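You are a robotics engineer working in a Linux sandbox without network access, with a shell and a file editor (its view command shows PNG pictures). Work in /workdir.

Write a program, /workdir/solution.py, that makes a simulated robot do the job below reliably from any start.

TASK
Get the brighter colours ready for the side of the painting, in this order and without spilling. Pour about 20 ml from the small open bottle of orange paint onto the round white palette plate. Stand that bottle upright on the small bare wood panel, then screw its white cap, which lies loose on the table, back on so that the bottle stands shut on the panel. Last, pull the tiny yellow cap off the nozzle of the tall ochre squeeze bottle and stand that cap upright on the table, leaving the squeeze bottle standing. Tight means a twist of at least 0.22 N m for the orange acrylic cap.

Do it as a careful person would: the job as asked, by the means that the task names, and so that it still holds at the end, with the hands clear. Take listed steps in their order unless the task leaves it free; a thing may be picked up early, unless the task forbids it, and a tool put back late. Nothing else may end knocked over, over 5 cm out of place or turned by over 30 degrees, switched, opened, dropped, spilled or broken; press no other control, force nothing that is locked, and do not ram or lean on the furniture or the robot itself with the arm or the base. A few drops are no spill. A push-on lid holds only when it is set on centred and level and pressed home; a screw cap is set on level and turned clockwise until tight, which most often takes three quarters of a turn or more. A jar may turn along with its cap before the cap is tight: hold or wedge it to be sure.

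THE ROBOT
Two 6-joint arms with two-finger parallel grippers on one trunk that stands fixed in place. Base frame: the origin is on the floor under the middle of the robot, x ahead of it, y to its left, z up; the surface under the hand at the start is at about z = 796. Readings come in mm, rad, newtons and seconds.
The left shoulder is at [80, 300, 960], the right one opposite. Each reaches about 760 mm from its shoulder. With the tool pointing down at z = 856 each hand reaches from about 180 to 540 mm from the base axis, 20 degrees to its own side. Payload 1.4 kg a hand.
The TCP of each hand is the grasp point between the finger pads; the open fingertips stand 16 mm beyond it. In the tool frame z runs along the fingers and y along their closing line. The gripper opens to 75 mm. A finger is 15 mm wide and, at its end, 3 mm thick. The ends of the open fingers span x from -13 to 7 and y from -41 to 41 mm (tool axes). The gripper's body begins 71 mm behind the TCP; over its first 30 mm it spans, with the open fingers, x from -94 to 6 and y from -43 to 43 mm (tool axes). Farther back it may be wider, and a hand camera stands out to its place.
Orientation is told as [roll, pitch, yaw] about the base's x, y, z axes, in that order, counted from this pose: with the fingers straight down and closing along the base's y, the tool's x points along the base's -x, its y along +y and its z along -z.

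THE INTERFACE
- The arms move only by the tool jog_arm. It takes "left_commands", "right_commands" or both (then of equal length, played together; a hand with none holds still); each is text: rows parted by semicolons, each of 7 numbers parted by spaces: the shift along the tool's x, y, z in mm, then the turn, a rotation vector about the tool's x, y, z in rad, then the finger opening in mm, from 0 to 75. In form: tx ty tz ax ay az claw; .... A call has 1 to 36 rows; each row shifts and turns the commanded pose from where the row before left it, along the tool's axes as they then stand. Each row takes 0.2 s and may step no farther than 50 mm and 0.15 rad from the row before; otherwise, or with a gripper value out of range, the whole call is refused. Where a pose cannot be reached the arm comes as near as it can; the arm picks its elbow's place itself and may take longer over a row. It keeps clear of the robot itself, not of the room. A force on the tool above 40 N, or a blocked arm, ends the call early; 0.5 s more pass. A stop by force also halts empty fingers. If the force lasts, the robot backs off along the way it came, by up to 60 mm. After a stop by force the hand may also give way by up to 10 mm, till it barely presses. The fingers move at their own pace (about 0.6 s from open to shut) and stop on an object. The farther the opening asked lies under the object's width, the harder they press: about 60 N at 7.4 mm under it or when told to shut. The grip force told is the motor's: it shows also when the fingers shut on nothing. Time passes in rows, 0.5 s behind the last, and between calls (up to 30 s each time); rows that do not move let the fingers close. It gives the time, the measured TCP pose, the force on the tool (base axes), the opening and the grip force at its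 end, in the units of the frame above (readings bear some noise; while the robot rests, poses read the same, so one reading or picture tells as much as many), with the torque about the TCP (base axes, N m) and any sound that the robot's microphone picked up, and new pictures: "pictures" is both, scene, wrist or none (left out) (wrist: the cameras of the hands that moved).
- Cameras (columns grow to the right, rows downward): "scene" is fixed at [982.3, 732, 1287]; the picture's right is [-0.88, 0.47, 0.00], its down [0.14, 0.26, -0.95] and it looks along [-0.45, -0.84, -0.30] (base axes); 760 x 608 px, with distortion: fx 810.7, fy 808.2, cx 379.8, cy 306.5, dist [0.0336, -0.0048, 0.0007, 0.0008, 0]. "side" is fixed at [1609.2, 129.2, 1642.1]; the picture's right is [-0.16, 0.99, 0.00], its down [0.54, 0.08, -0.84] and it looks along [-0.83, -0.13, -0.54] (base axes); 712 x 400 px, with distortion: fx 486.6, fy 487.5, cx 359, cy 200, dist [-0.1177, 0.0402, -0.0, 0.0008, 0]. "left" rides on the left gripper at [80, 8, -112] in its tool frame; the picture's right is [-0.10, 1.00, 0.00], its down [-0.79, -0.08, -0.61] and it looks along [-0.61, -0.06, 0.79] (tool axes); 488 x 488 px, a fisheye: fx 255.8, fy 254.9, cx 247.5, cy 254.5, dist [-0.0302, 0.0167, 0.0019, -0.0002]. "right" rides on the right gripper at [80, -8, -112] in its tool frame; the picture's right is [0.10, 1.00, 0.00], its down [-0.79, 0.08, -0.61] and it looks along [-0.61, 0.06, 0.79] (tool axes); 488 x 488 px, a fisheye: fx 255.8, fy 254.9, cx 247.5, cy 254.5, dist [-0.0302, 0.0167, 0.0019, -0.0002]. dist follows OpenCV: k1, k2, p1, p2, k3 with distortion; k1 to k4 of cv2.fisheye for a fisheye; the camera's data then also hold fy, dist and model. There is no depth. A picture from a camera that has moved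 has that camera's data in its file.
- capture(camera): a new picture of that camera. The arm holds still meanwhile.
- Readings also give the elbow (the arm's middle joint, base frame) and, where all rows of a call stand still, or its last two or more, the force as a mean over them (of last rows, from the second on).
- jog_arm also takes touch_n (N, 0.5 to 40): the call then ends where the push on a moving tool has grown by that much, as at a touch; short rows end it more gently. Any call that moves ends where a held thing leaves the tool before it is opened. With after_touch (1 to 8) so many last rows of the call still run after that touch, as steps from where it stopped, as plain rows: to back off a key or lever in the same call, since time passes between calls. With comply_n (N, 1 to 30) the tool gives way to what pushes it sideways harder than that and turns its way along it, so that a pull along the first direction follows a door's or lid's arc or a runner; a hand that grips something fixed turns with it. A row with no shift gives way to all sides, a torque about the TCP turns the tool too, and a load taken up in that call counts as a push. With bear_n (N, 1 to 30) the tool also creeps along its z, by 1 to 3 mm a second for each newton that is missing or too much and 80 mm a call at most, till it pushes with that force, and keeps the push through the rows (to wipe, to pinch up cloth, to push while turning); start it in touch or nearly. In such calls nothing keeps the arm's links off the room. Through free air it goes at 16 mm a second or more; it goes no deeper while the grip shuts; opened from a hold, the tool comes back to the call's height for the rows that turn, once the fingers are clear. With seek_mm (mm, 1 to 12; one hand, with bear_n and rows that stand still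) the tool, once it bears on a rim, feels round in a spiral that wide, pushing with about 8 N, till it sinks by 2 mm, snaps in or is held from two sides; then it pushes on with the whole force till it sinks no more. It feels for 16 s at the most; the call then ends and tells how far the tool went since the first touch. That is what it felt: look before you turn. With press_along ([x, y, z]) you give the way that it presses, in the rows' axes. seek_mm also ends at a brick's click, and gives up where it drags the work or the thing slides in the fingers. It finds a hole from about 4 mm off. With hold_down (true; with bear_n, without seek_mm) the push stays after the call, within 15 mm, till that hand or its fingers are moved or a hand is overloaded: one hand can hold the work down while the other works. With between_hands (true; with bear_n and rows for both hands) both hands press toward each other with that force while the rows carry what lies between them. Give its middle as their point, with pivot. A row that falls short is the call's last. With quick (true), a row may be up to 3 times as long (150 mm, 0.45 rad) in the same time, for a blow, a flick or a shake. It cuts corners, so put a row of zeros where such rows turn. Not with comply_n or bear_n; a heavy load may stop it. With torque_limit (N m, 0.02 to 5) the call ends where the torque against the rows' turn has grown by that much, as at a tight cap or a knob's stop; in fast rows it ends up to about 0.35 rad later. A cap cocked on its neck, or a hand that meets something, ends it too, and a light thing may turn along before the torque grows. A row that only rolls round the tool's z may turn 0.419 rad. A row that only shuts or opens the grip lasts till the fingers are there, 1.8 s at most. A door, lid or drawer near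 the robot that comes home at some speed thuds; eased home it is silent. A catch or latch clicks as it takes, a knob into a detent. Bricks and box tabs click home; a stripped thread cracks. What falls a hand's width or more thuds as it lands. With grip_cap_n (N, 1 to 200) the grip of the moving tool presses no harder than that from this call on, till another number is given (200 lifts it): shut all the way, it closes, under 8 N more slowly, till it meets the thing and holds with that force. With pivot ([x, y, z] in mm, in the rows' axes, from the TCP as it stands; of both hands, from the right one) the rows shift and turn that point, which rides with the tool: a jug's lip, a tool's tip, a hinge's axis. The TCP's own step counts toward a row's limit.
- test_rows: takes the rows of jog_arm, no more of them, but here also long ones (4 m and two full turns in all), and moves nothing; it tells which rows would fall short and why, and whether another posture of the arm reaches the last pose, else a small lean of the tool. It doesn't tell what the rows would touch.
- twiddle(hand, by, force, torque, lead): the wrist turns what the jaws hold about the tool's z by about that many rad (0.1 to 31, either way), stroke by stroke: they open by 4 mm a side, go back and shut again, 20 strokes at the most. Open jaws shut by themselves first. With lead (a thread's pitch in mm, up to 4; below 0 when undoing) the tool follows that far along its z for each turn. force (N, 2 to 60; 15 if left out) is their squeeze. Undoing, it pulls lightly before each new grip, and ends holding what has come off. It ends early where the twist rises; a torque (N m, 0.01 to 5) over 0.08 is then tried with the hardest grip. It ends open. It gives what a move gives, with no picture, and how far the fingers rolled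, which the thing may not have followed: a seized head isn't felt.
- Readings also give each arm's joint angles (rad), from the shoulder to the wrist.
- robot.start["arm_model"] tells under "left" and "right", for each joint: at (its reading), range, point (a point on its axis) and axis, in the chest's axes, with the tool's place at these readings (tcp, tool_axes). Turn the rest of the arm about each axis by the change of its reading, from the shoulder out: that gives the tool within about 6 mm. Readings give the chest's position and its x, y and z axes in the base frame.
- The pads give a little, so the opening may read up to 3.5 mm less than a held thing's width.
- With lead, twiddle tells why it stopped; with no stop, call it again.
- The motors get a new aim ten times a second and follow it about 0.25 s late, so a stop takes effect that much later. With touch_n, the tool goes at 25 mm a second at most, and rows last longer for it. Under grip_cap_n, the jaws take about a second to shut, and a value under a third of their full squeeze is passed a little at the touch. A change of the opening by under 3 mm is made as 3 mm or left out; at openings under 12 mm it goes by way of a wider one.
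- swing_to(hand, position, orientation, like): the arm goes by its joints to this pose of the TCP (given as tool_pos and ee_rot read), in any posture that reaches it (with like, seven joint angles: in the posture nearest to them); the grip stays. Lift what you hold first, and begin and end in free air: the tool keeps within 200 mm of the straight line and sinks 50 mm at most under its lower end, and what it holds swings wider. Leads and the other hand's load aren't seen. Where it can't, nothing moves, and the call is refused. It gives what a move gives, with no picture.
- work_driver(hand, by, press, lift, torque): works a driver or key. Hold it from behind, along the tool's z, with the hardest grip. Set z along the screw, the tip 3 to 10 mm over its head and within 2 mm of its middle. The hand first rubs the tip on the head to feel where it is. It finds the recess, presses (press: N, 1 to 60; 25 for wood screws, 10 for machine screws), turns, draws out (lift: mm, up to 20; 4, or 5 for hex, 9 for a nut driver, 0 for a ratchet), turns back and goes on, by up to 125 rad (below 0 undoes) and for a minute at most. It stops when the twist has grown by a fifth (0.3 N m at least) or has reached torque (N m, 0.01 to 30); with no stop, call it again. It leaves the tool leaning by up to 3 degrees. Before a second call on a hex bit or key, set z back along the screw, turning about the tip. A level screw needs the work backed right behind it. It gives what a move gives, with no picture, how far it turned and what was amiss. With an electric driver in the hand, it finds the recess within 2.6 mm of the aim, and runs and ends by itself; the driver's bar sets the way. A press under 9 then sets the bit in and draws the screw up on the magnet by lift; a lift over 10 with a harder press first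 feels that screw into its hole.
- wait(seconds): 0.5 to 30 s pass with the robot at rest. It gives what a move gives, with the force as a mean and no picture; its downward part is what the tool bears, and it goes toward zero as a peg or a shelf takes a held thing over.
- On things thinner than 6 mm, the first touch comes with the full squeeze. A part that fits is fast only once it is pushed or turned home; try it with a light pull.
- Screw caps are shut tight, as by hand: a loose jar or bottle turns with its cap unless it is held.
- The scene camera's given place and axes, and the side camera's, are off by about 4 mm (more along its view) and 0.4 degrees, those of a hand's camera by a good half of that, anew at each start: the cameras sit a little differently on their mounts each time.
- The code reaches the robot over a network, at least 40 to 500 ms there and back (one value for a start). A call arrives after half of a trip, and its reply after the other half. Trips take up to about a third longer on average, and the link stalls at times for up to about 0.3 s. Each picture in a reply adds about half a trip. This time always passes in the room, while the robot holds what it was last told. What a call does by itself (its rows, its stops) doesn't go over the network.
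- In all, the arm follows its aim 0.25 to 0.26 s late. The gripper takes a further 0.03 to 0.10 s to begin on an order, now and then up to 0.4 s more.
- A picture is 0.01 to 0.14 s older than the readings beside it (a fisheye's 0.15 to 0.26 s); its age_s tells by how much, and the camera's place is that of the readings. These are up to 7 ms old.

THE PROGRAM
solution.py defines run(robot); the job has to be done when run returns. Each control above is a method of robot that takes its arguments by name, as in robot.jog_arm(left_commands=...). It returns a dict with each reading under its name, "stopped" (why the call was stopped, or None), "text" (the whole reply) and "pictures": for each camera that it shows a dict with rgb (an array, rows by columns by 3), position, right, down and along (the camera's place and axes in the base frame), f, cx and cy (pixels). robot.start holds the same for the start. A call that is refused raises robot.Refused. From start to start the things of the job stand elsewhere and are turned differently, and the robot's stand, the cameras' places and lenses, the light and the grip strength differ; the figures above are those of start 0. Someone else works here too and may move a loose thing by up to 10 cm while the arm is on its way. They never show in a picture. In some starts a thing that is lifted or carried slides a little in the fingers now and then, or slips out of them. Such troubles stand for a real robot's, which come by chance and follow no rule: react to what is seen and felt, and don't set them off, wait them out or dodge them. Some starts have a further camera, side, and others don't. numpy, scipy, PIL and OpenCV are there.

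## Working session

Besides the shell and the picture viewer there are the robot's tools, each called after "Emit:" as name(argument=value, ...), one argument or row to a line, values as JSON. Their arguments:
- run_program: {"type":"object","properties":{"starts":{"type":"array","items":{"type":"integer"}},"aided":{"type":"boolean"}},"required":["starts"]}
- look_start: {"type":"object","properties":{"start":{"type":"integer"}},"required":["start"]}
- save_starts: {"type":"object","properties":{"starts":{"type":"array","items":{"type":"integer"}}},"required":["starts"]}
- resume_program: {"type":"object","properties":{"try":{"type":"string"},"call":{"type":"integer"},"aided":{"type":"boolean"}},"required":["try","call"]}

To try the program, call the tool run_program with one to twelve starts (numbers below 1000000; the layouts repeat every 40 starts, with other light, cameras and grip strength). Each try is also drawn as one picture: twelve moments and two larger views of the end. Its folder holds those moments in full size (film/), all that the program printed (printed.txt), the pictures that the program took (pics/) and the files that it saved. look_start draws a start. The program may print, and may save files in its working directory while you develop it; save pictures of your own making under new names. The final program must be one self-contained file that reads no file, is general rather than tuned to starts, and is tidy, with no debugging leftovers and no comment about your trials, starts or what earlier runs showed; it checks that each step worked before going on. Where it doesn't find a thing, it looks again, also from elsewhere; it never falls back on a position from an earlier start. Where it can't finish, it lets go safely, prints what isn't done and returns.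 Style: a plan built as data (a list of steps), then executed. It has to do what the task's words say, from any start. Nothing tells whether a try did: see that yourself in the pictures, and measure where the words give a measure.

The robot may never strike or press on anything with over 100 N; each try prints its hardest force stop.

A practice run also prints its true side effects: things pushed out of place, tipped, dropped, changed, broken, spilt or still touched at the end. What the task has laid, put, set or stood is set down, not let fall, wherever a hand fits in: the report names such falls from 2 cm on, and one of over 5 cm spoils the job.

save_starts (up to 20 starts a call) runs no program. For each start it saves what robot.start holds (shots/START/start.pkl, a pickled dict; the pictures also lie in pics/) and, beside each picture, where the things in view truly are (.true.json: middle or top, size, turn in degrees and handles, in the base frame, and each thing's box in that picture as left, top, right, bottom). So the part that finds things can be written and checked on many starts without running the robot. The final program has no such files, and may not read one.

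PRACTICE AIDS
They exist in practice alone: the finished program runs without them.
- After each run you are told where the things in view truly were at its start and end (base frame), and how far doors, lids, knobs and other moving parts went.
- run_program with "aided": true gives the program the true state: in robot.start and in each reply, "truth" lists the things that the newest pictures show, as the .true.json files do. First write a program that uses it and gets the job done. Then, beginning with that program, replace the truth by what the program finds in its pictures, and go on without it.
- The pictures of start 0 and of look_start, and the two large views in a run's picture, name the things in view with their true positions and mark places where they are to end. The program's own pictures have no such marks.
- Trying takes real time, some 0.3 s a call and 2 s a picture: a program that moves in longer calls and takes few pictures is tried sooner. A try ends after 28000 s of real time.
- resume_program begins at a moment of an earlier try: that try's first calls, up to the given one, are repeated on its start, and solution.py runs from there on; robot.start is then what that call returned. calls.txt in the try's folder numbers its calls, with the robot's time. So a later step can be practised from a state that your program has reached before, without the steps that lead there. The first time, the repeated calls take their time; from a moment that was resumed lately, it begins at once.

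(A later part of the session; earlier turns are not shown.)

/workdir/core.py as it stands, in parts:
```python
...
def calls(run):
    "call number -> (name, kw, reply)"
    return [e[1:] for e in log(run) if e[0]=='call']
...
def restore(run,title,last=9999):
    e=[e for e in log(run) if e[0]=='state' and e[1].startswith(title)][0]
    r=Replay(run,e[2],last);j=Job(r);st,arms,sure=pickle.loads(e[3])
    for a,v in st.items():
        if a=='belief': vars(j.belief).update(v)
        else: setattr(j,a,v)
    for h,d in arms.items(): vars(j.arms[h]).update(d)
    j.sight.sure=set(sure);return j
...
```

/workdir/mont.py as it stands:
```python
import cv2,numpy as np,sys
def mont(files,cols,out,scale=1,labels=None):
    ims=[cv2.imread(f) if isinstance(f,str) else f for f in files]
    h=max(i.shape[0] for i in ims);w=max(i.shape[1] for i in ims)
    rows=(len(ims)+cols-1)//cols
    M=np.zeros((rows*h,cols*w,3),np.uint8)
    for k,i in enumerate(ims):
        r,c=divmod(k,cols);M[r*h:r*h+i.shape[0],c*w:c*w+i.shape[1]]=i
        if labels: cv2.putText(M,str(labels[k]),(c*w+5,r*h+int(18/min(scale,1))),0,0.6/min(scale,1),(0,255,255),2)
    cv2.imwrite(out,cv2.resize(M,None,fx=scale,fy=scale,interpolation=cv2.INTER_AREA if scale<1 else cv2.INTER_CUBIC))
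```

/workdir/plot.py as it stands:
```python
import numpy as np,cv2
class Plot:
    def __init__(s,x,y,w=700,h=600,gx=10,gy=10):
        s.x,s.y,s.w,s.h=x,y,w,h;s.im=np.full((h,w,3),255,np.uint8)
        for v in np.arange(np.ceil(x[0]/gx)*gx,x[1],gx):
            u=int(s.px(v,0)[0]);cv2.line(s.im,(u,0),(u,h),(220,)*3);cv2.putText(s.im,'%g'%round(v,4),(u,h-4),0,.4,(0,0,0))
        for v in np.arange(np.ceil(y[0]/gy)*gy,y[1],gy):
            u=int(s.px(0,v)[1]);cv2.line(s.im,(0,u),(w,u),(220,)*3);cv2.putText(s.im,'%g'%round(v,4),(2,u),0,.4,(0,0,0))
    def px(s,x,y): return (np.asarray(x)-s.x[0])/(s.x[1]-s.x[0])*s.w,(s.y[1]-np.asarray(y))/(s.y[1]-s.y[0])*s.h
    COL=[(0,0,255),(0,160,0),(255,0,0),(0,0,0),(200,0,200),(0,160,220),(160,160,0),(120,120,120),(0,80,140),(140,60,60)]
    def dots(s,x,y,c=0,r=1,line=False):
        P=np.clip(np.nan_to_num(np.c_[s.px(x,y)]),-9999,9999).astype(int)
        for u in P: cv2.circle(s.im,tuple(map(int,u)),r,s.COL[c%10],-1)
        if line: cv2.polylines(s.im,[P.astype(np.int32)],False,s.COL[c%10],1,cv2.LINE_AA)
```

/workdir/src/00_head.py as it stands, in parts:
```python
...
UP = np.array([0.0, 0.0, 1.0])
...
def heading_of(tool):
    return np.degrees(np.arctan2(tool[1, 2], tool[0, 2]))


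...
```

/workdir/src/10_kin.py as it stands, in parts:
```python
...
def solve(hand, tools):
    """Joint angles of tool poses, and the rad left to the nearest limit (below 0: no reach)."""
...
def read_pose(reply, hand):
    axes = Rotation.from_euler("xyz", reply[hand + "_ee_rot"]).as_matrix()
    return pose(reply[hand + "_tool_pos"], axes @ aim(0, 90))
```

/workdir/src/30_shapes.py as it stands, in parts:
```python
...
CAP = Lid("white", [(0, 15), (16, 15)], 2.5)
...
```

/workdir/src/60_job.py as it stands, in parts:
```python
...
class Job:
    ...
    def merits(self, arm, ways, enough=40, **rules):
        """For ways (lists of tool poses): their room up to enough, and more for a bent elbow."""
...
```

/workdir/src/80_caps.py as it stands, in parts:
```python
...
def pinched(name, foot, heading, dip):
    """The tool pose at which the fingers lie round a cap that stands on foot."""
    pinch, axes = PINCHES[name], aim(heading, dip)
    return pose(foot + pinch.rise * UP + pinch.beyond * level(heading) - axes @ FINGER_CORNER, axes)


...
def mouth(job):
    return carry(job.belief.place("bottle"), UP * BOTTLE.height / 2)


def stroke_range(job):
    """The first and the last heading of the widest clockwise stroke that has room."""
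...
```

```bash
cd /workdir && sed -n '/^== hold the bottle/,$p' runs/020_start116/trace.txt | cut -c1-250 | grep -v 'room share' | head -150
```

```text
== hold the bottle with the left hand call 63
   fuse #64 scene bottle share 0.96 n 124 [-2.8 -2.6 -1.6 -0.7 -0.2 -0. ] 
   fuse #64 scene squeeze share 0.93 n 136 [ 0.6  0.4  0.3 -0.5  0.2 -0.1] 
   route [[400.0, -270.0, 1080.0]]
 #65 r t 105.0 tcp [ 398.3 -271.9 1079. ] cmd-q [ 0.4  0.8 -0.8  0.4 -0.1  0.1] gap 75.0 F [-2.7, -0.3, -3.3] M [-0.02, -0.02, -0.06]   off [ 1.7  1.9  1.   0.2 -0.1  0.8]
   fuse #66 right right share 1.00 n 118 [ 0.   0.1 -0.2  0.  -0.2 -0.1] 
   fuse #67 scene bottle share 0.98 n 127 [-3.3 -2.4 -1.3 -0.6 -0.1 -0. ] 
   fuse #67 scene squeeze share 0.90 n 131 [-0.3 -0.7 -0.3 -0.3  0.1 -0. ] 
   route [[539.0, -79.0, 919.0]]
 #68 l t 110.2 tcp [540.5 -77.6 921.6] cmd-q [-0.4  1.  -0.5 -0.4 -0.2  0.4] gap 75.0 F [-3.0, 2.5, 0.5] M [0.08, 0.11, 0.05]   off [-1.1 -1.5 -2.9  0.2  0.1 -0.2]
   fuse #69 left left share 1.00 n 118 [-1.2  0.3  0.6 -0.2  0.1 -0.3] 
   fuse #69 left bottle share 0.89 n 119 [-4.2 -0.7 -7.5  1.   1.3 -0. ] 
 #70 l t 112.4 tcp [ 543.5 -103.3  892.4] cmd-q [-0.1  1.1 -1.1 -0.2  0.4 -0.5] gap 75.0 F [-4.3, 3.5, 1.0] M [0.03, 0.01, -0.05]   off [ 2.2 -0.1 -0.7  0.   0.2  0.3]
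   fuse #71 left left share 1.00 n 118 [-0.5  0.3  0.  -0.2  0.1 -0.2] 
   fuse #71 left bottle share 0.88 n 115 [ 2.  -2.   1.5  2.5 -0.9  0. ] 
 #72 l t 114.7 tcp [ 557.6 -151.3  884.9] cmd-q [-0.3  1.  -0.9  0.7  0.6 -0.4] gap 75.0 F [-5.1, 3.3, 1.1] M [-0.04, -0.05, -0.02]   off [ 0.5 -0.7 -1.4  0.2  0.2  0.2]
   fuse #73 left left share 1.00 n 118 [-0.7  0.   0.2 -0.2  0.1 -0.3] 
   fuse #73 left bottle share 0.84 n 97 [ 4.  -0.9  1.9  2.5 -0.3  0. ] 
 #74 l t 116.5 tcp [ 561.  -152.6  884.9] cmd-q [-0.1  0.9 -0.6  0.5  0.4  0.4] gap 75.0 F [-5.8, 2.9, 0.4] M [-0.06, -0.03, 0.01]   off [-2.7  0.4 -1.5 -0.5  0.2  0. ]
 #75 l t 118.0 tcp [ 559.  -151.9  881.6] cmd-q [-0.1 -0.7  0.5 -0.7  0.1 -0.4] gap 75.0 F [4.5, -3.4, -0.2] M [0.05, 0.05, -0.01]   off [-0.8 -0.3  1.9 -0.5  0.1  0. ]
 #76 l t 119.4 tcp [ 558.2 -150.9  880.7] cmd-q [-0.2 -0.7 -0.  -0.4 -0.  -0.5] gap 75.0 F [10.1, -7.0, -2.6] M [0.12, 0.04, -0.02]   off [ 0.1 -1.3  2.7 -0.2 -0.  -0.1]
 #77 l t 120.8 tcp [ 557.7 -152.4  881.7] cmd-q [-0.1 -0.8 -0.8 -0.  -0.3 -0.2] gap 75.0 F [-0.7, -0.1, -1.2] M [0.01, -0.05, -0.02]   off [ 0.6  0.3  1.7 -0.  -0.2 -0.2]
   fuse #78 left left share 1.00 n 118 [-0.4  0.2 -0.  -0.2  0.1 -0.3] 
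   fuse #78 left bottle share 0.86 n 96 [ 0.9 -0.8  1.7  2.2 -0.4  0. ] 
 #79 l t 122.7 tcp [ 560.1 -153.2  887.4] cmd-q [-0.1 -0.7 -0.7  0.9 -0.2  0.6] gap 75.0 F [-1.3, 1.0, -0.9] M [-0.02, -0.05, 0.04]   off [-1.9  0.9 -3.9  0.3  0.1 -0.1]
 #80 l t 124.2 tcp [ 558.1 -152.3  883.4] cmd-q [-0.1 -0.8  0.3  0.1 -0.2  0.3] gap 75.0 F [4.1, -2.7, -1.8] M [-0.04, 0.02, 0.03]   off [ 0.2  0.1  0.1 -0.2 -0.   0.1]
   fuse #81 left left share 1.00 n 118 [-0.2  0.4  0.3 -0.1  0.1 -0.3] 
   fuse #81 left bottle share 0.87 n 96 [ 0.7  0.4  0.4  1.7 -0.3  0. ] 
 #82 l t 127.2 tcp [ 558.3 -151.7  883. ] cmd-q [-0.2 -0.8  0.4 -0.1 -0.  -0.1] gap 47.3 F [2.4, -1.3, -0.1] M [-0.05, -0.08, 0.02] {'grip_cap_n': 45} 
-- err bottle [5, 1, -1] squeeze [6, 1, 3] plate [6, 2, 8] panel [6, 0, 2] pail [4, -2, 1] roll [7, 0, 2] cap [8, 0, -1] | 33s l[-0.1  0.1 -0.3 -0.6 -0.5  1.6] r[ 0.7 -0.6  0.4 -1.9 -1.  -1.2]
== take the white cap call 82
   fuse #83 right right share 1.00 n 118 [ 0.6 -0.1  0.6  0.1 -0.2 -0.1] 
   fuse #83 right cap share 0.91 n 78 [ 6.9 -1.1 -1.6 -0.5 -1.4 -0.5] 
   fuse #84 scene bottle share 0.82 n 108 [ 2.4  1.6  1.1 -0.  -0.6 -0. ] 
   fuse #84 scene squeeze share 0.91 n 133 [-0.1 -0.4 -0.3 -0.4  0.2 -0.1] 
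   route [[470.0, -297.0, 883.0]]
 #85 r t 130.6 tcp [ 469.7 -298.9  883.8] cmd-q [ 0.2  0.5  0.2 -0.4 -0.7  0.7] gap 51.0 F [-1.6, -1.0, 1.2] M [0.04, 0.03, 0.07]   off [ 0.1  2.3 -0.6 -0.6 -0.7 -0.2]
   fuse #86 right cap share 0.79 n 66 [ 2.2 -1.6 -3.  -1.6 -0.  -0.2] 
 #87 r t 132.8 tcp [ 493.3 -307.7  840.7] cmd-q [-0.   0.6 -0.7 -0.3  0.3 -0.1] gap 51.0 F [-3.8, 1.0, 0.5] M [-0.01, 0.04, -0.04]   off [ 2.   1.8  1.2  0.2 -0.3  0.1]
   fuse #88 right cap share 0.69 n 58 [ 2.6 -0.7 -0.9 -0.9 -0.9 -0.2] 
 #89 r t 134.6 tcp [ 502.5 -309.9  818.3] cmd-q [-0.1  0.6 -0.5 -0.3  0.3 -0.3] gap 51.0 F [-4.0, -0.2, 1.6] M [-0.02, 0.03, -0.05]   off [ 0.5  1.1 -0.5  0.1  0.   0.2]
   fuse #90 right cap share 0.88 n 74 [-2.8  0.9  1.9 -0.8  0.3 -0.1] 
 #91 r t 136.4 tcp [ 502.6 -309.4  817.1] cmd-q [ 0.3 -0.7  0.4 -0.1 -0.1 -0.2] gap 51.0 F [3.6, 0.1, 0.5] M [0.0, 0.07, -0.06]   off [ 0.1  0.8  1.  -0.2 -0.1 -0.1]
 #92 r t 137.8 tcp [ 502.6 -308.   817.4] cmd-q [ 0.3 -0.7  0.2  0.2 -0.2  0. ] gap 51.0 F [2.0, 0.6, -2.0] M [0.02, -0.04, -0.01]   off [ 0.2 -0.5  0.7  0.1 -0.  -0.1]
   fuse #93 right cap share 0.85 n 71 [-1.7  2.1  0.9 -1.2  0.6  0. ] 
 #94 r t 140.8 tcp [ 502.3 -308.8  817.5] cmd-q [ 0.3 -0.6  0.3 -0.1 -0.2 -0. ] gap 28.6 F [1.7, -0.2, -0.3] M [0.03, 0.02, 0.01] {'grip_cap_n': 30} 
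   put cap [ 508.3 -310.4  806.9] ('right',)
 #95 r t 142.4 tcp [ 501.7 -308.2  845.6] cmd-q [ 0.3 -0.9 -0.2  0.1 -0.4 -0. ] gap 28.6 F [0.5, -0.7, -2.8] M [0.01, -0.05, 0.02]   off [ 1.  -0.3  2.5 -0.  -0.5 -0.2]
   fuse #96 right cap share 0.74 n 37 [-0.4 -0.5  0.7  0.1  0.7  0. ] 
-- err bottle [6, 1, -1] squeeze [7, 1, 3] plate [6, 2, 8] panel [6, 0, 2] pail [4, -2, 1] roll [7, -1, 2] cap [9, 1, -1] | 23s l[-0.1  0.1 -0.3 -0.6 -0.5  1.6] r[ 0.7 -0.6  0.4 -1.9 -1.  -1.2]
== set the white cap on the neck call 96
   fuse #97 scene bottle share 0.82 n 107 [ 2.1  1.8  1.2  0.2 -0.9 -0. ] 
   fuse #97 scene squeeze share 0.92 n 135 [ 0.6  0.4  0.1 -0.4  0.1 -0. ] 
   route [[537.0, -204.0, 997.0], [560.0, -166.0, 995.0]]
 #98 r t 151.0 tcp [ 549.  -171.9  983.8] cmd-q [  0.6   6.6 -13.1   9.    1.   -4.3] gap 28.5 F [9.9, 0.9, 2.6] M [-0.09, 0.08, -0.04]   off [10.8  6.3 10.8 -0.1  0.1  3.4]
 #99 r t 152.4 tcp [ 547.7 -171.8  982.4] cmd-q [  0.6   7.  -14.    9.4   0.3  -3.4] gap 28.5 F [0.2, 0.3, -0.5] M [-0.03, -0.03, 0.01]   off [12.2  6.1 12.2 -0.1 -0.3  3.4]
   fuse #100 right cap share 1.00 n 51 [-0.8 -5.6  1.7 -0.6 -0.1  0. ] 
   fuse #100 right bottle share 0.96 n 118 [ 2.3 -1.   8.4  1.4  0.1  0. ] 
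 #101 r t 154.3 tcp [ 557.8 -169.   970.1] cmd-q [  0.6   6.6 -11.6   8.1   0.9  -3.4] gap 28.5 F [-2.8, 0.9, 1.2] M [-0.04, 0.01, 0.0]   off [4.2 5.8 1.7 0.  0.5 3.4]
   fuse #102 right cap share 1.00 n 51 [-0.9 -4.9  1.5 -0.1  0.2 -0. ] 
   fuse #102 right bottle share 0.89 n 110 [-0.1 -2.6  1.1  1.4  0.4  0. ] 
 #103 r t 156.2 tcp [ 559.5 -167.4  961.2] cmd-q [  0.5   8.2 -15.7  10.4   0.7  -3.5] gap 28.5 F [-8.1, 0.3, -3.5] M [-0.08, -0.07, 0.0]   off [ 2.8  5.1  4.3 -0.2  0.2  3.5]
   fuse #104 right cap share 1.00 n 51 [-0.3 -2.5  0.3 -0.4 -0.8 -0. ] 
   fuse #104 right bottle share 0.84 n 100 [ 1.2 -3.2  3.8  1.2  0.1  0. ] 
 #105 r t 158.1 tcp [ 554.2 -165.6  958.9] cmd-q [  0.7   7.9 -15.   10.6   0.8  -4.3] gap 28.5 F [-2.2, 0.6, 0.5] M [-0.09, -0.06, -0.03]   off [8.6 3.8 4.9 0.  0.1 1.5]
 #106 r t 159.5 tcp [ 551.9 -163.9  959.1] cmd-q [  0.6   7.6 -14.1  10.    0.8  -4.4] gap 28.5 F [9.2, 1.4, 4.1] M [-0.16, 0.03, -0.07]   off [11.   2.   4.7  0.  -0.   0.4]
 #107 r t 160.9 tcp [ 551.7 -163.8  958.9] cmd-q [  0.7   8.6 -16.1  11.3   0.8  -4.7] gap 28.5 F [0.8, -0.1, 0.7] M [-0.08, -0.02, -0.02]   off [11.2  2.   4.9 -0.1  0.1  0.4]
 #108 r t 162.4 tcp [ 551.  -163.6  958.7] cmd-q [  0.7   9.4 -17.5  12.2   0.7  -4.3] gap 28.5 F [0.9, 0.0, 0.0] M [-0.05, -0.05, -0.01]   off [11.9  1.8  5.1 -0.   0.6 -0.2]
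 #109 r t 164.2 tcp [ 556.1 -162.8  958.4] cmd-q [  0.6   9.7 -15.5   9.6   0.1  -3.8] gap 28.5 F [-7.5, -1.3, 1.1] M [-0.11, 0.01, -0.02]   off [  6.7   1.  -11.6  -0.6   0.7   0.7]
   fuse #110 right cap share 0.98 n 49 [ 0.1 -2.1  1.1 -0.  -0.6 -0. ] 
 #111 r t 166.1 tcp [ 551.1 -165.2  966.9] cmd-q [  0.5   8.1 -15.6  10.3   0.4  -3.4] gap 28.5 F [-6.0, 0.5, -2.1] M [0.0, -0.07, -0.03]   off [11.8  3.7 -1.5 -0.3  0.8  1.2]
   fuse #112 right cap share 1.00 n 50 [-0.  -2.7  1.   0.1 -0.1  0. ] 
   fuse #112 right bottle share 0.91 n 112 [-0.  -1.9  0.6  0.7  0.1  0. ] 
 #113 r t 167.9 tcp [ 551.  -164.1  959.4] cmd-q [  0.5   9.2 -15.6  10.6   0.5  -4.2] gap 28.5 F [-3.2, -0.4, 1.1] M [-0.09, 0.01, -0.03]   off [11.8  2.9  3.7 -0.1  0.3  0.6]
 #114 r t 169.3 tcp [ 550.1 -162.5  958.9] cmd-q [  0.5   9.8 -16.5  11.4   0.5  -4.5] gap 28.5 F [2.3, 0.2, 5.5] M [-0.14, 0.0, -0.04]   off [12.8  1.3  4.3 -0.1  0.3  0.3]
 #115 r t 170.8 tcp [ 550.6 -162.7  959.1] cmd-q [  0.5   9.4 -15.5  11.    0.3  -4.5] gap 28.5 F [0.9, 0.6, 2.6] M [-0.06, 0.0, -0.02]   off [12.2  1.5  4.  -0.1  0.4  0.1]
 #116 r t 172.2 tcp [ 551.1 -163.3  959.2] cmd-q [  0.6   8.4 -13.1   9.6   0.   -3.9] gap 28.5 F [4.2, 1.1, 5.1] M [-0.12, 0.04, -0.05]   off [11.8  2.1  3.9 -0.2  0.3 -0.4]
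 #117 r t 174.1 tcp [ 553.3 -163.   959. ] cmd-q [  0.5   9.4 -12.9   7.6  -0.5  -3.6] gap 28.5 F [-2.6, -1.5, 6.4] M [-0.18, -0.03, 0.02]   off [  9.6   1.8 -12.9  -0.7   0.1   0.7]
 #118 r t 191.3 tcp [ 550.8 -162.2  956.4] cmd-q [  0.7  22.7 -39.4  26.7  -1.5  -3.8] gap 28.5 F [-3.9, -1.5, 7.8] M [-0.14, -0.13, -0.02] {'bear_n': 5, 'seek_mm': 4, 'press_along': [0.645685270823114, -0.10050478137297143, 0.756960580191104]} 
 #119 r t 192.3 tcp [ 552.7 -162.   958.7] cmd-q [-0.  0.  0.  0.  0.  0.] gap 28.5 F [0.4, -0.9, 0.5] M [0.09, -0.04, 0.03] {'touch_n': 1} stopped in row 2 (right hand): the force on the tool changed by as much as was asked; the commanded pose now l
   fuse #120 right cap share 1.00 n 50 [-0.2 -1.6  0.3 -0.2 -0.8 -0.1] 
 #121 r t 194.3 tcp [ 549.9 -162.1  952.2] cmd-q [  0.    5.5 -12.2   6.1   0.1  -0.5] gap 28.5 F [10.0, -0.4, 1.5] M [0.04, -0.01, 0.03]   off [13.4  1.2 12.9  0.2 -1.5  0.1]
   fuse #122 right cap share 1.00 n 49 [ 1.  -1.7  1.7  0.4 -0.6 -0. ] 
   fuse #122 right bottle share 0.93 n 114 [-13.8  -0.5 -14.6   0.9   3.4   0. ] REJECTED
 #123 r t 196.3 tcp [ 555.3 -161.2  962.9] cmd-q [  0.1   5.2 -11.9   6.   -0.1  -0.3] gap 28.5 F [7.3, -0.3, 1.1] M [0.08, 0.09, 0.06]   off [ 7.2  0.4 -0.6 -0.1  1.1 -0. ]
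 #124 r t 197.7 tcp [ 555.3 -161.5  961.5] cmd-q [ -0.    6.9 -12.8   7.3  -0.1  -0.2] gap 28.5 F [-2.3, 0.0, 0.7] M [-0.03, -0.07, -0.01]   off [ 7.3  0.7  0.8 -0.1  1.1 -0.1]
 #125 r t 199.2 tcp [ 555.4 -161.5  961.6] cmd-q [-0.1  5.5 -9.3  5.6  0.  -0.1] gap 28.5 F [8.3, 0.2, 5.9] M [-0.11, 0.02, -0.02]   off [ 7.1  0.7  0.7 -0.   0.7 -0.1]
 #126 r t 200.6 tcp [ 555.4 -161.8  961.4] cmd-q [ -0.1   6.1 -10.1   6.3   0.1  -0.1] gap 28.5 F [4.3, 0.7, 4.7] M [-0.1, 0.03, -0.04]   off [ 7.1  1.1  0.9 -0.   0.7  0.1]
 #127 r t 202.4 tcp [ 557.  -160.7  961.4] cmd-q [-0.   5.9 -6.8  2.6 -0.3  0. ] gap 28.5 F [-0.3, -0.9, 5.5] M [-0.08, -0.04, -0.02]   off [  5.5  -0.1 -16.1  -0.4   0.7  -0.1]
 #128 r t 219.3 tcp [ 551.3 -162.5  956.7] cmd-q [  0.6  22.1 -39.4  24.3  -2.    1.1] gap 28.5 F [-4.2, -2.6, 4.2] M [0.02, -0.27, 0.01] {'bear_n': 5, 'seek_mm': 4, 'press_along': [0.6418609183083608, -0.09629479093041152, 0.7607508624957428]} 
 #129 r t 220.2 tcp [ 554.5 -161.5  959.6] cmd-q [-0. -0.  0. -0.  0. -0.] gap 28.5 F [-1.0, -0.4, 0.0] M [0.09, -0.06, 0.04] {'touch_n': 1} stopped in row 1 (right hand): the force on the tool changed by as much as was asked; the commanded pose now 
   fuse #130 right cap share 1.00 n 49 [-0.5 -1.3 -0.5 -0.5 -0.4 -0.2] 
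 #131 r t 222.2 tcp [ 548.8 -161.9  952.6] cmd-q [ -0.    6.2 -13.2   6.6   0.3  -0.6] gap 28.5 F [-2.6, -0.5, -0.8] M [0.05, -0.01, 0.01]   off [14.4  1.5 12.1  0.3 -1.6  0.4]
   fuse #132 right cap share 1.00 n 43 [ 1.6 -0.8  3.  -0.2 -1.   0. ] 
   fuse #132 right bottle share 0.89 n 107 [-3.6 -0.  -5.5  0.8  0.6  0. ] 
 #133 r t 224.0 tcp [ 557.3 -162.   965.1] cmd-q [ -0.2   6.9 -11.7   7.3   0.2   0. ] gap 28.5 F [-0.5, 0.4, 1.7] M [-0.12, -0.15, 0.01]   off [ 4.1  0.8 -4.6 -0.1  2.1  0.1]
 #134 r t 225.4 tcp [ 555.9 -162.1  964.3] cmd-q [ -0.1   9.1 -14.9   9.9   0.1  -0.3] gap 28.5 F [7.0, 0.8, 7.0] M [-0.15, -0.09, 0.0]   off [ 5.5  0.9 -3.8 -0.5  1.9  0.2]
 #135 r t 226.9 tcp [ 555.1 -160.9  963.8] cmd-q [ -0.1  10.  -15.6  11.   -0.3  -0.6] gap 28.5 F [3.0, 0.4, 5.7] M [-0.15, -0.17, 0.02]   off [ 6.3 -0.3 -3.2 -0.5  1.9 -0. ]
 #136 r t 228.3 tcp [ 554.3 -161.5  963.1] cmd-q [ -0.   11.5 -17.6  12.9  -0.8  -0.6] gap 28.5 F [-4.3, 0.9, 4.6] M [-0.16, -0.24, -0.01]   off [ 7.1  0.3 -2.5 -0.8  1.9 -0. ]
 #137 r t 230.2 tcp [ 555.6 -160.4  963.2] cmd-q [ -0.   10.2 -12.6   7.3  -0.9  -0.4] gap 28.5 F [-3.8, -0.6, 7.5] M [-0.19, -0.1, -0.02]   off [  5.8  -0.8 -19.7  -0.9   1.3  -0. ]
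 #138 r t 247.0 tcp [ 551.4 -161.1  959.9] cmd-q [  0.4  19.7 -31.6  20.2  -2.1  -1. ] gap 28.5 F [3.0, -0.5, 9.6] M [-0.12, -0.2, 0.02] {'bear_n': 5, 'seek_mm': 4, 'press_along': [0.6258746764542112, -0.16151213101661296, 0.7630168549303541]} 
 #139 r t 248.0 tcp [ 554.3 -159.4  962.7] cmd-q [-0.  0.  0.  0. -0.  0.] gap 28.5 F [2.7, 0.7, 0.9] M [0.08, -0.07, 0.06] {'touch_n': 1} stopped in row 2 (right hand): the force on the tool changed by as much as was asked; the commanded pose now li
   fuse #140 right cap share 1.00 n 50 [-1.3 -1.2 -1.9 -0.5 -0.1 -0.1] 
 #141 r t 249.8 tcp [ 552.  -163.1  952. ] cmd-q [  0.1   5.6 -12.1   6.3   0.5  -0.8] gap 28.5 F [10.8, 0.4, 3.8] M [-0.05, -0.01, 0.01]   off [10.4  2.4 11.9  0.6 -1.1  0.4]
   fuse #142 right cap share 1.00 n 42 [ 2.  -0.2  3.3 -0.  -1.4  0. ] REJECTED
   fuse #142 right cap share 1.00 n 42 [ 2.  -0.3  3.3 -0.  -1.5  0. ] 
   fuse #142 right bottle share 0.87 n 103 [ 0.1  1.7 -1.3  1.2 -0.1  0. ] 
 #143 r t 251.7 tcp [ 556.7 -162.6  963.2] cmd-q [  0.2   7.8 -13.8   8.8   0.3  -0. ] gap 28.5 F [1.9, 0.2, 3.3] M [-0.07, -0.15, 0.03]   off [ 4.3  1.5 -4.3 -0.2  2.4  0.2]
 #144 r t 253.2 tcp [ 555.3 -162.3  962.5] cmd-q [  0.2   8.9 -14.7  10.1   0.6  -0.7] gap 28.5 F [-0.9, -1.3, 4.0] M [-0.03, -0.17, 0.04]   off [ 5.8  1.3 -3.6 -0.2  2.   0.4]
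 #145 r t 254.6 tcp [ 554.3 -162.4  962. ] cmd-q [  0.3  10.3 -16.3  11.7   0.6  -0.7] gap 28.5 F [-0.4, -0.9, 4.7] M [-0.14, -0.23, 0.01]   off [ 6.7  1.4 -3.2 -0.3  2.2 -0. ]
 #146 r t 256.1 tcp [ 553.2 -162.3  961.9] cmd-q [  0.3  10.8 -16.   12.1   0.5  -0.6] gap 28.5 F [0.6, -0.6, 5.5] M [-0.12, -0.2, 0.0]   off [ 7.8  1.3 -3.1 -0.4  1.8 -0. ]
 #147 r t 257.9 tcp [ 554.9 -161.5  962. ] cmd-q [  0.3  10.6 -13.3   8.   -0.   -0.3] gap 28.5 F [-3.1, -1.4, 6.8] M [-0.19, -0.11, -0.01]   off [  6.1   0.4 -20.1  -0.6   1.7  -0.1]
 #148 r t 274.7 tcp [ 551.7 -163.3  959.2] cmd-q [  1.2  18.9 -30.3  19.1  -2.6   0.5] gap 28.5 F [-1.0, -0.7, 8.2] M [-0.04, -0.28, -0.03] {'bear_n': 5, 'seek_mm': 4, 'press_along': [0.6282208183823287, -0.17374287149860693, 0.7583877754516192]} 
 #149 r t 275.7 tcp [ 554.6 -161.6  962.4] cmd-q [0. 0. 0. 0. 0. 0.] gap 28.5 F [2.7, -0.4, 0.7] M [0.12, -0.06, 0.0] {'touch_n': 1} stopped in row 2 (right hand): the force on the tool changed by as much as was asked; the commanded pose now lies on 
   fuse #150 right cap share 0.98 n 49 [-1.9 -1.  -4.  -0.6  0.4  0. ] REJECTED
   fuse #150 right cap share 0.98 n 49 [-1.8 -0.9 -4.  -0.6  0.4  0. ] 
 #151 r t 277.6 tcp [ 549.7 -162.5  947.6] cmd-q [ 0.1  4.  -9.9  4.4  0.5  0.2] gap 28.5 F [8.8, -0.5, 1.6] M [0.04, 0.06, 0.03]   off [13.2  2.9 17.   0.8 -2.1  0. ]
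   fuse #152 right cap share 1.00 n 49 [ 1.   0.8  1.4  0.1 -0.3  0. ] 
   fuse #152 right bottle share 0.87 n 104 [ -9.   -0.7 -10.8   0.9   2.8   0. ] REJECTED
 #153 r t 279.5 tcp [ 556.1 -160.8  966. ] cmd-q [ 0.1  3.6 -8.4  3.8  0.6 -0.1] gap 28.5 F [6.1, -0.4, 1.4] M [0.05, 0.0, 0.08]   off [ 6.2  0.8 -4.6  0.1  1.3  0.2]
 #154 r t 280.9 tcp [ 554.5 -161.2  963. ] cmd-q [ -0.    6.8 -12.    6.3   1.   -0.5] gap 28.5 F [-8.6, 0.1, -0.7] M [-0.1, -0.09, -0.01]   off [ 7.7  1.1 -1.6  0.   1.   0.1]
 #155 r t 282.4 tcp [ 554.7 -161.7  963.1] cmd-q [ 0.1  6.1 -9.7  5.1  0.7 -0.4] gap 28.5 F [7.9, 0.0, 5.5] M [-0.12, -0.07, -0.03]   off [ 7.5  1.6 -1.7 -0.3  0.8 -0.1]
 #156 r t 283.8 tcp [ 554.1 -160.   962.2] cmd-q [  0.1   7.9 -12.6   6.9   0.2   0. ] gap 28.5 F [3.1, -0.2, 5.6] M [-0.15, -0.08, -0.02]   off [ 8.1  0.  -0.7 -0.5  1.  -0.3]
 #157 r t 285.6 tcp [ 556.5 -159.1  962.6] cmd-q [ 0.2  6.9 -7.9  2.7 -0.4 -0. ] gap 28.5 F [1.0, -0.5, 8.3] M [-0.13, -0.11, 0.0]   off [  5.7  -0.9 -18.1  -0.8   0.9  -0.2]
 #158 r t 302.5 tcp [ 551.6 -161.2  958. ] cmd-q [  1.   19.6 -33.9  19.4  -2.6   1.6] gap 28.5 F [0.4, -0.6, 7.2] M [-0.06, -0.19, 0.07] {'bear_n': 5, 'seek_mm': 4, 'press_along': [0.650981424242394, -0.11531873838733098, 0.7502831291373269]} 
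 #159 r t 303.4 tcp [ 553.4 -159.6  961.2] cmd-q [-0.  0. -0.  0. -0.  0.] gap 28.5 F [0.7, 0.1, 0.8] M [0.08, -0.04, 0.0] {'touch_n': 1} stopped in row 2 (right hand): the force on the tool changed by as much as was asked; the commanded pose now lie
   fuse #160 right cap share 0.96 n 48 [-0.7 -0.4 -1.1 -0.3  0.1 -0. ] 
 #161 r t 305.3 tcp [ 545.  -161.7  976.6] cmd-q [  0.    5.7 -14.1   8.5   0.2  -0.1] gap 28.4 F [9.0, 0.1, 3.1] M [0.04, 0.03, 0.05]   off [17.8  2.  16.6  0.2  0.5  0.2]
FAILED the cap did not sink over the neck
-- err bottle [5, -4, 0] squeeze [9, 1, 3] plate [8, 3, 8] panel [6, -1, 2] pail [6, -2, 1] roll [9, 0, 2] cap [8, -1, 0] | 224s l[-0.1  0.1 -0.3 -0.7 -0.4  1.6] r[ 0.7 -0.6  0.3 -2.5 -1.3 -1.4]
== take the white cap call 161
-- err bottle [5, -4, 0] squeeze [9, 1, 3] plate [8, 3, 8] panel [6, -1, 2] pail [6, -2, 1] roll [9, 0, 2] cap [8, -1, 0] | 0s l[-0.1  0.1 -0.3 -0.7 -0.4  1.6] r[ 0.7 -0.6  0.3 -2.5 -1.3 -1.4]
== set the white cap on the neck call 161
   fuse #162 scene bottle share 0.85 n 111 [ 4.3  5.6  0.4  0.4 -1.  -0. ] 
   fuse #162 scene squeeze share 0.91 n 133 [-0.2 -0.5 -0.2 -0.7  0.3 -0.1] 
   route [[563.0, -160.0, 993.0]]
 #163 r t 307.2 tcp [ 554.5 -160.   981.9] cmd-q [  0.    6.7 -16.    9.5  -0.   -0.2] gap 28.4 F [10.1, -0.8, 2.9] M [0.1, -0.02, 0.09]   off [ 8.2  0.2 11.3 -0.1  0.9  0.3]
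 #164 r t 308.6 tcp [ 551.9 -160.6  977.8] cmd-q [  0.1   7.5 -18.5  10.5  -0.   -0.3] gap 28.4 F [-4.2, -1.0, -2.6] M [0.08, -0.03, 0.06]   off [10.8  0.8 15.3  0.   0.2  0.3]
   fuse #165 right cap share 1.00 n 50 [-0.3 -1.5 -1.4 -0.7  1.5 -0. ] 
   fuse #165 right bottle share 0.85 n 105 [5.5 3.8 5.4 0.9 0.2 0. ] 
 #166 r t 310.4 tcp [ 561.2 -159.5  962.7] cmd-q [  0.1   6.5 -13.8   7.7   0.7  -0.6] gap 28.4 F [-0.4, -1.2, 1.8] M [-0.05, 0.09, -0.03]   off [2.4 1.1 8.8 0.4 0.1 0.4]
   fuse #167 right cap share 1.00 n 51 [-0.4  0.2 -0.8 -0.4  0.5 -0. ] 
   fuse #167 right bottle share 0.83 n 102 [1.8 0.3 0.9 0.7 0.2 0. ] 
 #168 r t 312.2 tcp [ 564.6 -158.5  959.6] cmd-q [  0.2   6.8 -14.    8.3   0.3  -0.4] gap 28.4 F [2.7, 0.2, 2.3] M [-0.03, 0.08, -0.05]   off [-0.5  0.2  6.5 -0.1  0.7  0.2]
   fuse #169 right cap share 1.00 n 51 [ 0.5  2.2 -1.   0.3  1.4  0. ] 
   fuse #169 right bottle share 0.80 n 99 [ 1.  -1.5  0.6  1.  -0.2 -0. ] 
 #170 r t 314.1 tcp [ 563.2 -160.   952.7] cmd-q [ -0.    6.6 -15.9  10.6   0.6  -0.3] gap 28.4 F [0.2, -1.0, -0.3] M [0.02, -0.07, -0.02]   off [ 0.8  1.4 11.7  0.2  0.3  0. ]
 #171 r t 315.6 tcp [ 562.1 -159.5  960.1] cmd-q [ -0.    5.6 -15.2  10.7   0.7  -0.2] gap 28.4 F [0.9, -0.2, -1.0] M [-0.12, -0.1, -0.03]   off [ 2.   0.9  4.4  0.1  0.8 -0. ]
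 #172 r t 317.0 tcp [ 554.7 -159.9  960.6] cmd-q [ -0.1   6.1 -16.   10.1   0.8   0. ] gap 28.4 F [2.3, 0.2, -0.6] M [0.01, -0.1, -0.03]   off [ 9.3  1.3  3.9  0.3 -0.7 -0.1]
 #173 r t 318.5 tcp [ 554.8 -160.7  962.5] cmd-q [  0.    6.1 -15.7   8.8   0.7   0.2] gap 28.4 F [6.8, 0.6, 1.6] M [-0.06, 0.02, 0.04]   off [ 9.3  2.1  1.9  0.1 -0.7 -0. ]
```

View /workdir/runs/020_start104/film.png

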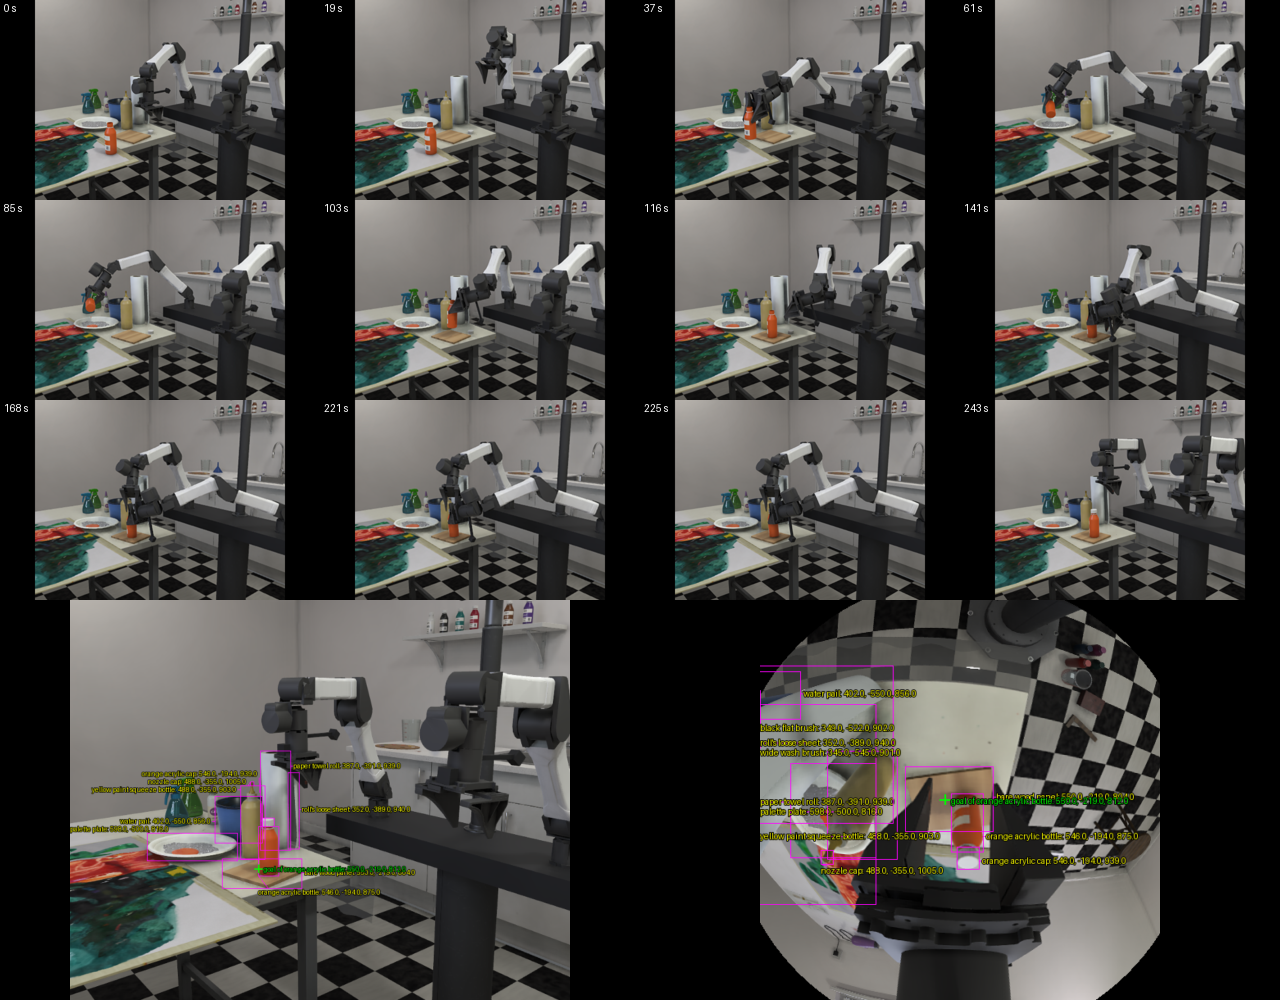

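```bash
cd /workdir && cat > t26.py <<'E'
from core import *
C=calls('020_start116')
for n in (98,103,108): 
    r=C[n][2];print(n,r['text'][:900]);print(np.degrees(solve('right',read_pose(r,'right'))[0]), r['right_joint angles'])
C=calls('020_start104')
for n in (107,):
    r=C[n][2];print(n,r['text'][:900]);print(np.degrees(solve('right',read_pose(r,'right'))[0]), r['right_joint angles'])
E
python3 t26.py; sed -n '/^== screw/,$p' runs/020_start116/trace.txt | cut -c1-250 | grep -v 'room share' | head -24
```

```text
98 time: 151.0
left_tool_pos: [558.7, -152.3, 879.3]
left_ee_rot: [-0.092, -1.283, -1.19]
left_wrist_force: [1.4, -0.8, 1.1]
left_wrist_torque: [-0.05, -0.09, 0.01]
left_finger_gap: 47.3
left_grip_force: 39.5
left_joint angles: [0.595, 1.063, 0.0, 1.127, -0.253, 0.913, -0.202]
left_elbow: [267.1, 159.2, 1088.0]
right_tool_pos: [542.2, -173.0, 978.7]
right_ee_rot: [0.07, -0.683, 1.354]
right_wrist_force: [9.9, 0.9, 2.6]
right_wrist_torque: [-0.09, 0.08, -0.04]
right_finger_gap: 28.5
right_grip_force: 27.5
right_joint angles: [0.115, 0.949, 0.0, 0.476, 1.538, 0.906, -1.203]
right_elbow: [292.9, -273.0, 1114.1]
right hand out of reach, approached as far as the arm can: row 32 (row 32: joint 4 at its end (1 is at the shoulder); short by 5.0 mm and 0.052 rad)
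right joints allow a turn about the tool's z of: [0.0, -0.698]
chest position: [-0.1, 0.1, 960.1]
chest axes: [[1.0, 0.0, 0.0], [0.0, 1.0,
[  6.63  54.33  27.55  87.92  38.17 -68.84] [0.115, 0.949, 0.0, 0.476, 1.538, 0.906, -1.203]
103 time: 156.2
left_tool_pos: [558.4, -152.2, 879.2]
left_ee_rot: [-0.098, -1.281, -1.185]
left_wrist_force: [1.9, -0.7, 0.2]
left_wrist_torque: [0.11, 0.06, 0.02]
left_finger_gap: 47.3
left_grip_force: 38.9
left_joint angles: [0.595, 1.063, 0.0, 1.129, -0.253, 0.911, -0.202]
left_elbow: [267.2, 158.9, 1089.0]
right_tool_pos: [553.3, -168.2, 960.5]
right_ee_rot: [0.077, -0.71, 1.34]
right_wrist_force: [-8.1, 0.3, -3.5]
right_wrist_torque: [-0.08, -0.07, 0.0]
right_finger_gap: 28.5
right_grip_force: 28.0
right_joint angles: [0.115, 0.972, 0.0, 0.522, 1.456, 0.878, -1.185]
right_elbow: [296.0, -273.0, 1108.9]
right joints allow a turn about the tool's z of: [0.0, -0.873]
chest position: [-0.1, 0.1, 960.1]
chest axes: [[1.0, 0.0, 0.0], [0.0, 1.0, 0.0], [0.0, 0.0, 1.0]]
[  6.55  55.73  29.81  83.43  39.61 -67.87] [0.115, 0.972, 0.0, 0.522, 1.456, 0.878, -1.185]
108 time: 162.4
left_tool_pos: [558.3, -152.2, 879.3]
left_ee_rot: [-0.099, -1.281, -1.185]
left_wrist_force: [1.7, -0.6, 0.2]
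left_wrist_torque: [-0.03, -0.03, 0.02]
left_finger_gap: 47.3
left_grip_force: 39.5
left_joint angles: [0.595, 1.061, 0.0, 1.129, -0.251, 0.911, -0.202]
left_elbow: [267.2, 158.9, 1089.0]
right_tool_pos: [545.3, -164.9, 959.1]
right_ee_rot: [0.075, -0.712, 1.398]
right_wrist_force: [0.9, 0.0, 0.0]
right_wrist_torque: [-0.05, -0.05, -0.01]
right_finger_gap: 28.5
right_grip_force: 27.9
right_joint angles: [0.12, 0.96, 0.0, 0.55, 1.48, 0.869, -1.25]
right_elbow: [295.1, -271.2, 1110.9]
right joints allow a turn about the tool's z of: [0.0, -0.698]
chest position: [-0.1, 0.1, 960.1]
chest axes: [[1.0, 0.0, 0.0], [0.0, 1.0, 0.0], [0.0, 0.0, 1.0]]
[  6.95  54.93  31.57  84.68  40.19 -71.52] [0.12, 0.96, 0.0, 0.55, 1.48, 0.869, -1.25]
107 time: 185.7
left_tool_pos: [552.4, -193.2, 903.7]
left_ee_rot: [0.424, -1.337, -1.897]
left_wrist_force: [0.5, 4.8, -0.4]
left_wrist_torque: [-1.58, 0.09, -0.63]
left_finger_gap: 46.1
left_grip_force: 34.3
left_joint angles: [0.627, 1.192, 0.0, 0.833, -0.143, 0.759, -0.326]
left_elbow: [275.1, 143.9, 1058.2]
right_tool_pos: [553.8, -193.8, 959.6]
right_ee_rot: [0.091, -0.684, -0.431]
right_wrist_force: [-5.2, -6.8, 0.4]
right_wrist_torque: [1.49, -0.03, 0.82]
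right_finger_gap: 28.2
right_grip_force: 47.0
right_joint angles: [0.281, 0.499, 0.0, 1.372, 0.663, 1.92, 0.569]
right_elbow: [200.9, -259.0, 1192.0]
right joints allow a turn about the tool's z of: [1.222, -0.873]
chest position: [0.1, -0.0, 960.0]
chest axes: [[1.0, 0.0, 0.0], [0.0, 1.0, 0.0], [0.0, 0.0, 1.0]]
[ 16.07  28.67  78.53  38.03 -20.    32.58] [0.281, 0.499, 0.0, 1.372, 0.663, 1.92, 0.569]
== screw the white cap tight call 183
 #184 r t 332.4 tcp [ 568.5 -158.6  939.1] cmd-q [ -0.1   5.7 -14.    8.2  -0.1  -0.2] gap 42.4 F [6.6, -0.2, 1.7] M [0.02, 0.06, 0.02] {'grip_cap_n': 20} 
   put cap [ 568.6 -157.4  940.9] {}
 #185 r t 335.3 tcp [ 567.2 -163.5  951. ] cmd-q [ -0.2   5.1 -12.6   7.3  -0.1   0.3] gap 42.4 F [2.7, -0.5, 0.9] M [0.07, 0.01, 0.08]   off [ 0.3  0.2  1.3  0.1  0.4 -0.1]
   fuse #186 right cap share 0.96 n 81 [-0.7  1.8  0.1 -0.1 -0.4 -0. ] 
 #187 r t 337.9 tcp [ 566.5 -164.6  946.2] cmd-q [ -0.1   4.5 -12.6   7.    0.1   0.2] gap 28.6 F [1.9, 0.0, -0.1] M [0.07, -0.07, 0.02] {'grip_cap_n': 50} 
 #188 r t 347.8 tcp [ 563.5 -148.2  947.4] cmd-q [ 0.9 -0.  -2.   0.6 -7.8  3. ] gap 28.5 F [0.9, -6.6, 1.6] M [1.57, -0.11, 1.43] {'torque_limit': 0.35} 
 #189 r t 350.1 tcp [ 568.6 -161.3  948.5] cmd-q [ 1.   0.1 -2.1  1.  -2.9  2.4] gap 42.2 F [-1.1, -4.6, 0.9] M [0.68, -0.08, 0.7] {'grip_cap_n': 200} 
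 #190 r t 354.7 tcp [ 569.9 -163.6  937.6] cmd-q [ -0.1   3.7 -11.    6.6   0.7  -0.7] gap 42.5 F [9.3, 1.3, 2.3] M [-0.07, 0.1, -0.08]   off [-3.   1.3 14.7  0.6 -1.4  0.4]
   fuse #191 right cap share 0.66 n 42 [ 4.3 10.1  0.9 -5.5  3.9 -0. ] 
 #192 r t 356.5 tcp [ 567.2 -164.7  952.4] cmd-q [  0.6   5.6 -15.    9.5   1.    0.1] gap 42.6 F [7.7, -0.8, 0.1] M [0.03, 0.03, 0.04]   off [1.4 5.  0.4 1.  1.2 0.5]
 #193 r t 358.0 tcp [ 565.4 -159.8  952.8] cmd-q [  0.3   6.4 -14.6   9.6   1.6   0.1] gap 42.5 F [0.5, -0.8, 0.7] M [-0.16, -0.06, -0.05]   off [ 3.2  0.2  0.   0.3  0.9 -0.1]
 #194 r t 359.4 tcp [ 565.8 -159.   950.8] cmd-q [  0.1   6.3 -13.9   9.7   1.6   0. ] gap 42.5 F [0.6, -0.1, 0.6] M [-0.11, -0.1, 0.01]   off [ 2.7 -0.7  2.1  0.1  0.6 -0.1]
 #195 r t 360.9 tcp [ 565.5 -159.6  949.9] cmd-q [  0.    7.1 -15.8  11.2   1.4  -0.2] gap 42.6 F [0.9, 0.3, 0.3] M [-0.14, -0.07, -0.05]   off [ 3.  -0.1  3.  -0.3  0.5  0. ]
 #196 r t 362.9 tcp [ 572.7 -154.5  955. ] cmd-q [ 0.  0.  0.  0. -0.  0.] gap 0.0 F [3.4, 0.1, -0.1] M [-0.03, -0.06, 0.0] {'grip_cap_n': 50} stopped in row 1 (right hand): the held thing left the tool; the commanded pose is now the measured one
 #197 r t 364.7 tcp [ 570.9 -154.4  958.8] cmd-q [-0.  -0.2  1.3 -1.3  0.1  0.1] gap 42.4 F [2.4, 0.4, 2.2] M [0.01, 0.01, 0.03] {'grip_cap_n': 200} 
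FAILED the cap is not on the neck
-- err bottle [12, -1, -2] squeeze [9, 1, 3] plate [9, 3, 8] panel [6, -1, 2] pail [7, -1, 1] roll [10, 0, 2] cap [13, 19, 1] | 46s l[-0.   0.1 -0.3 -0.7 -0.4  1.6] r[ 0.7 -0.4  0.2 -2.5 -1.3 -1.3]
== take the white cap call 197
   notice #198 right cap no [(np.float64(0.24), [514.0, -95.0]), (np.float64(0.02), [463.0, -9.0])]
   fuse #199 scene cap share 0.76 n 65 [-2.3 -7.2 -3.4 -5.1  4.3 -0. ] 
   notice #200 scene bottle no []
   fuse #200 scene squeeze share 0.92 n 135 [-0.3 -0.6 -0.2 -0.7  0.3 -0.1] 
   route [[530.0, -160.0, 1016.0]]
```

```bash
cd /workdir && cat > t26.py <<'E'
from core import *
for run,ns in (('020_start116',(187,188,189)),('020_start104',(106,107,108))):
  C=calls(run)
  for n in ns: 
    r=C[n][2];print(n,r['left_wrist_force'],r['left_wrist_torque'],r['left_tool_pos'],r['left_ee_rot'],r['right_ee_rot'],r['right_joint angles'],[l for l in r['text'].split('\n') if 'reach' in l or 'clear' in l or 'sound' in l])
for run in('020_start116','020_start104'):
  j=restore(run,'set the white')
  headings=np.arange(110,-61,-5)
  ways=np.array([[pinched("cap", mouth(j) - CAP.height * UP, h, 50)] for h in headings])
  print(headings[::2]);print(j.merits(j.right, ways, enough=20, opening=42, ignore=("table", "bottle", "cap"))[::2])
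  room,m=j.space.room('right',ways[:,0],42,("table", "bottle", "cap"));print(room[::2]);print(m[::2])
  print(stroke_range(j),heading_of(j.left.tool))
E
python3 t26.py; cat > solution.py <<'E'
def run(robot):
    for c in ("scene","left","right","side"):
        try: robot.capture(camera=c)
        except Exception as e: print(e)
E
```

```text
187 [0.9, 0.3, -0.1] [0.04, 0.1, -0.04] [561.8, -147.9, 878.8] [-0.108, -1.276, -1.162] [0.096, -0.691, 1.298] [0.126, 1.03, 0.0, 0.468, 1.442, 0.899, -1.138] []
188 [2.4, 4.1, -0.2] [-1.62, 0.39, -1.18] [563.2, -137.7, 881.2] [-0.231, -1.288, -1.084] [0.131, -0.607, 0.176] [0.257, 0.586, 0.0, 1.297, 0.642, 1.485, 0.066] []
189 [1.8, 3.5, -1.1] [-0.8, 0.35, -0.6] [568.0, -137.2, 880.4] [-0.18, -1.285, -1.1] [0.054, -0.62, 0.161] [0.257, 0.586, 0.0, 1.295, 0.639, 1.574, 0.079] []
106 [-3.5, 2.7, 1.4] [0.04, -0.09, -0.01] [551.7, -199.8, 901.5] [0.421, -1.312, -1.852] [-0.043, -0.74, 0.846] [0.096, 0.499, 0.0, 1.389, 0.637, 1.129, -0.592] []
107 [0.5, 4.8, -0.4] [-1.58, 0.09, -0.63] [552.4, -193.2, 903.7] [0.424, -1.337, -1.897] [0.091, -0.684, -0.431] [0.281, 0.499, 0.0, 1.372, 0.663, 1.92, 0.569] []
108 [0.8, 4.4, 0.2] [-0.86, 0.23, -0.52] [554.6, -192.0, 901.7] [0.386, -1.332, -1.84] [0.038, -0.716, -0.424] [0.286, 0.501, 0.0, 1.368, 0.667, 1.979, 0.565] []
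[110 100  90  80  70  60  50  40  30  20  10   0 -10 -20 -30 -40 -50 -60]
[-392.57 -266.94 -191.04   36.78   42.61   40.21   35.21   31.19   28.62   27.89   29.13   31.1    33.15   32.04   29.08   22.68   12.33 -204.88]
[  9.29   1.84   9.78  11.35   8.38   3.06  -1.7   -5.53  -7.98  -8.68  -7.5   -5.62  -3.67  -4.72  -7.55  -8.69  -7.95 -18.21]
[-0.69 -0.39 -0.22  0.24  0.48  0.66  0.8   0.9   0.96  0.98  0.97  0.94  0.88  0.77  0.62  0.43  0.17 -0.25]
(np.int64(85), np.int64(15)) -74.70053052934587
[110 100  90  80  70  60  50  40  30  20  10   0 -10 -20 -30 -40 -50 -60]
[-418.85 -301.76 -188.71   33.05   23.2    27.77   24.24   31.74   28.06   26.01   25.94   27.86   29.68   32.33   30.89   28.55   24.36   15.42]
[  3.97   4.06   5.14   7.64 -10.69  -8.79 -12.15  -5.01  -8.51 -10.47 -10.53  -8.7   -6.97  -4.45  -5.82  -8.04  -8.71  -7.49]
[-0.75 -0.47 -0.21  0.21  0.46  0.66  0.81  0.92  1.    1.04  1.06  1.04  0.99  0.91  0.79  0.64  0.44  0.18]
(np.int64(45), np.int64(-25)) -80.36693842473383
```

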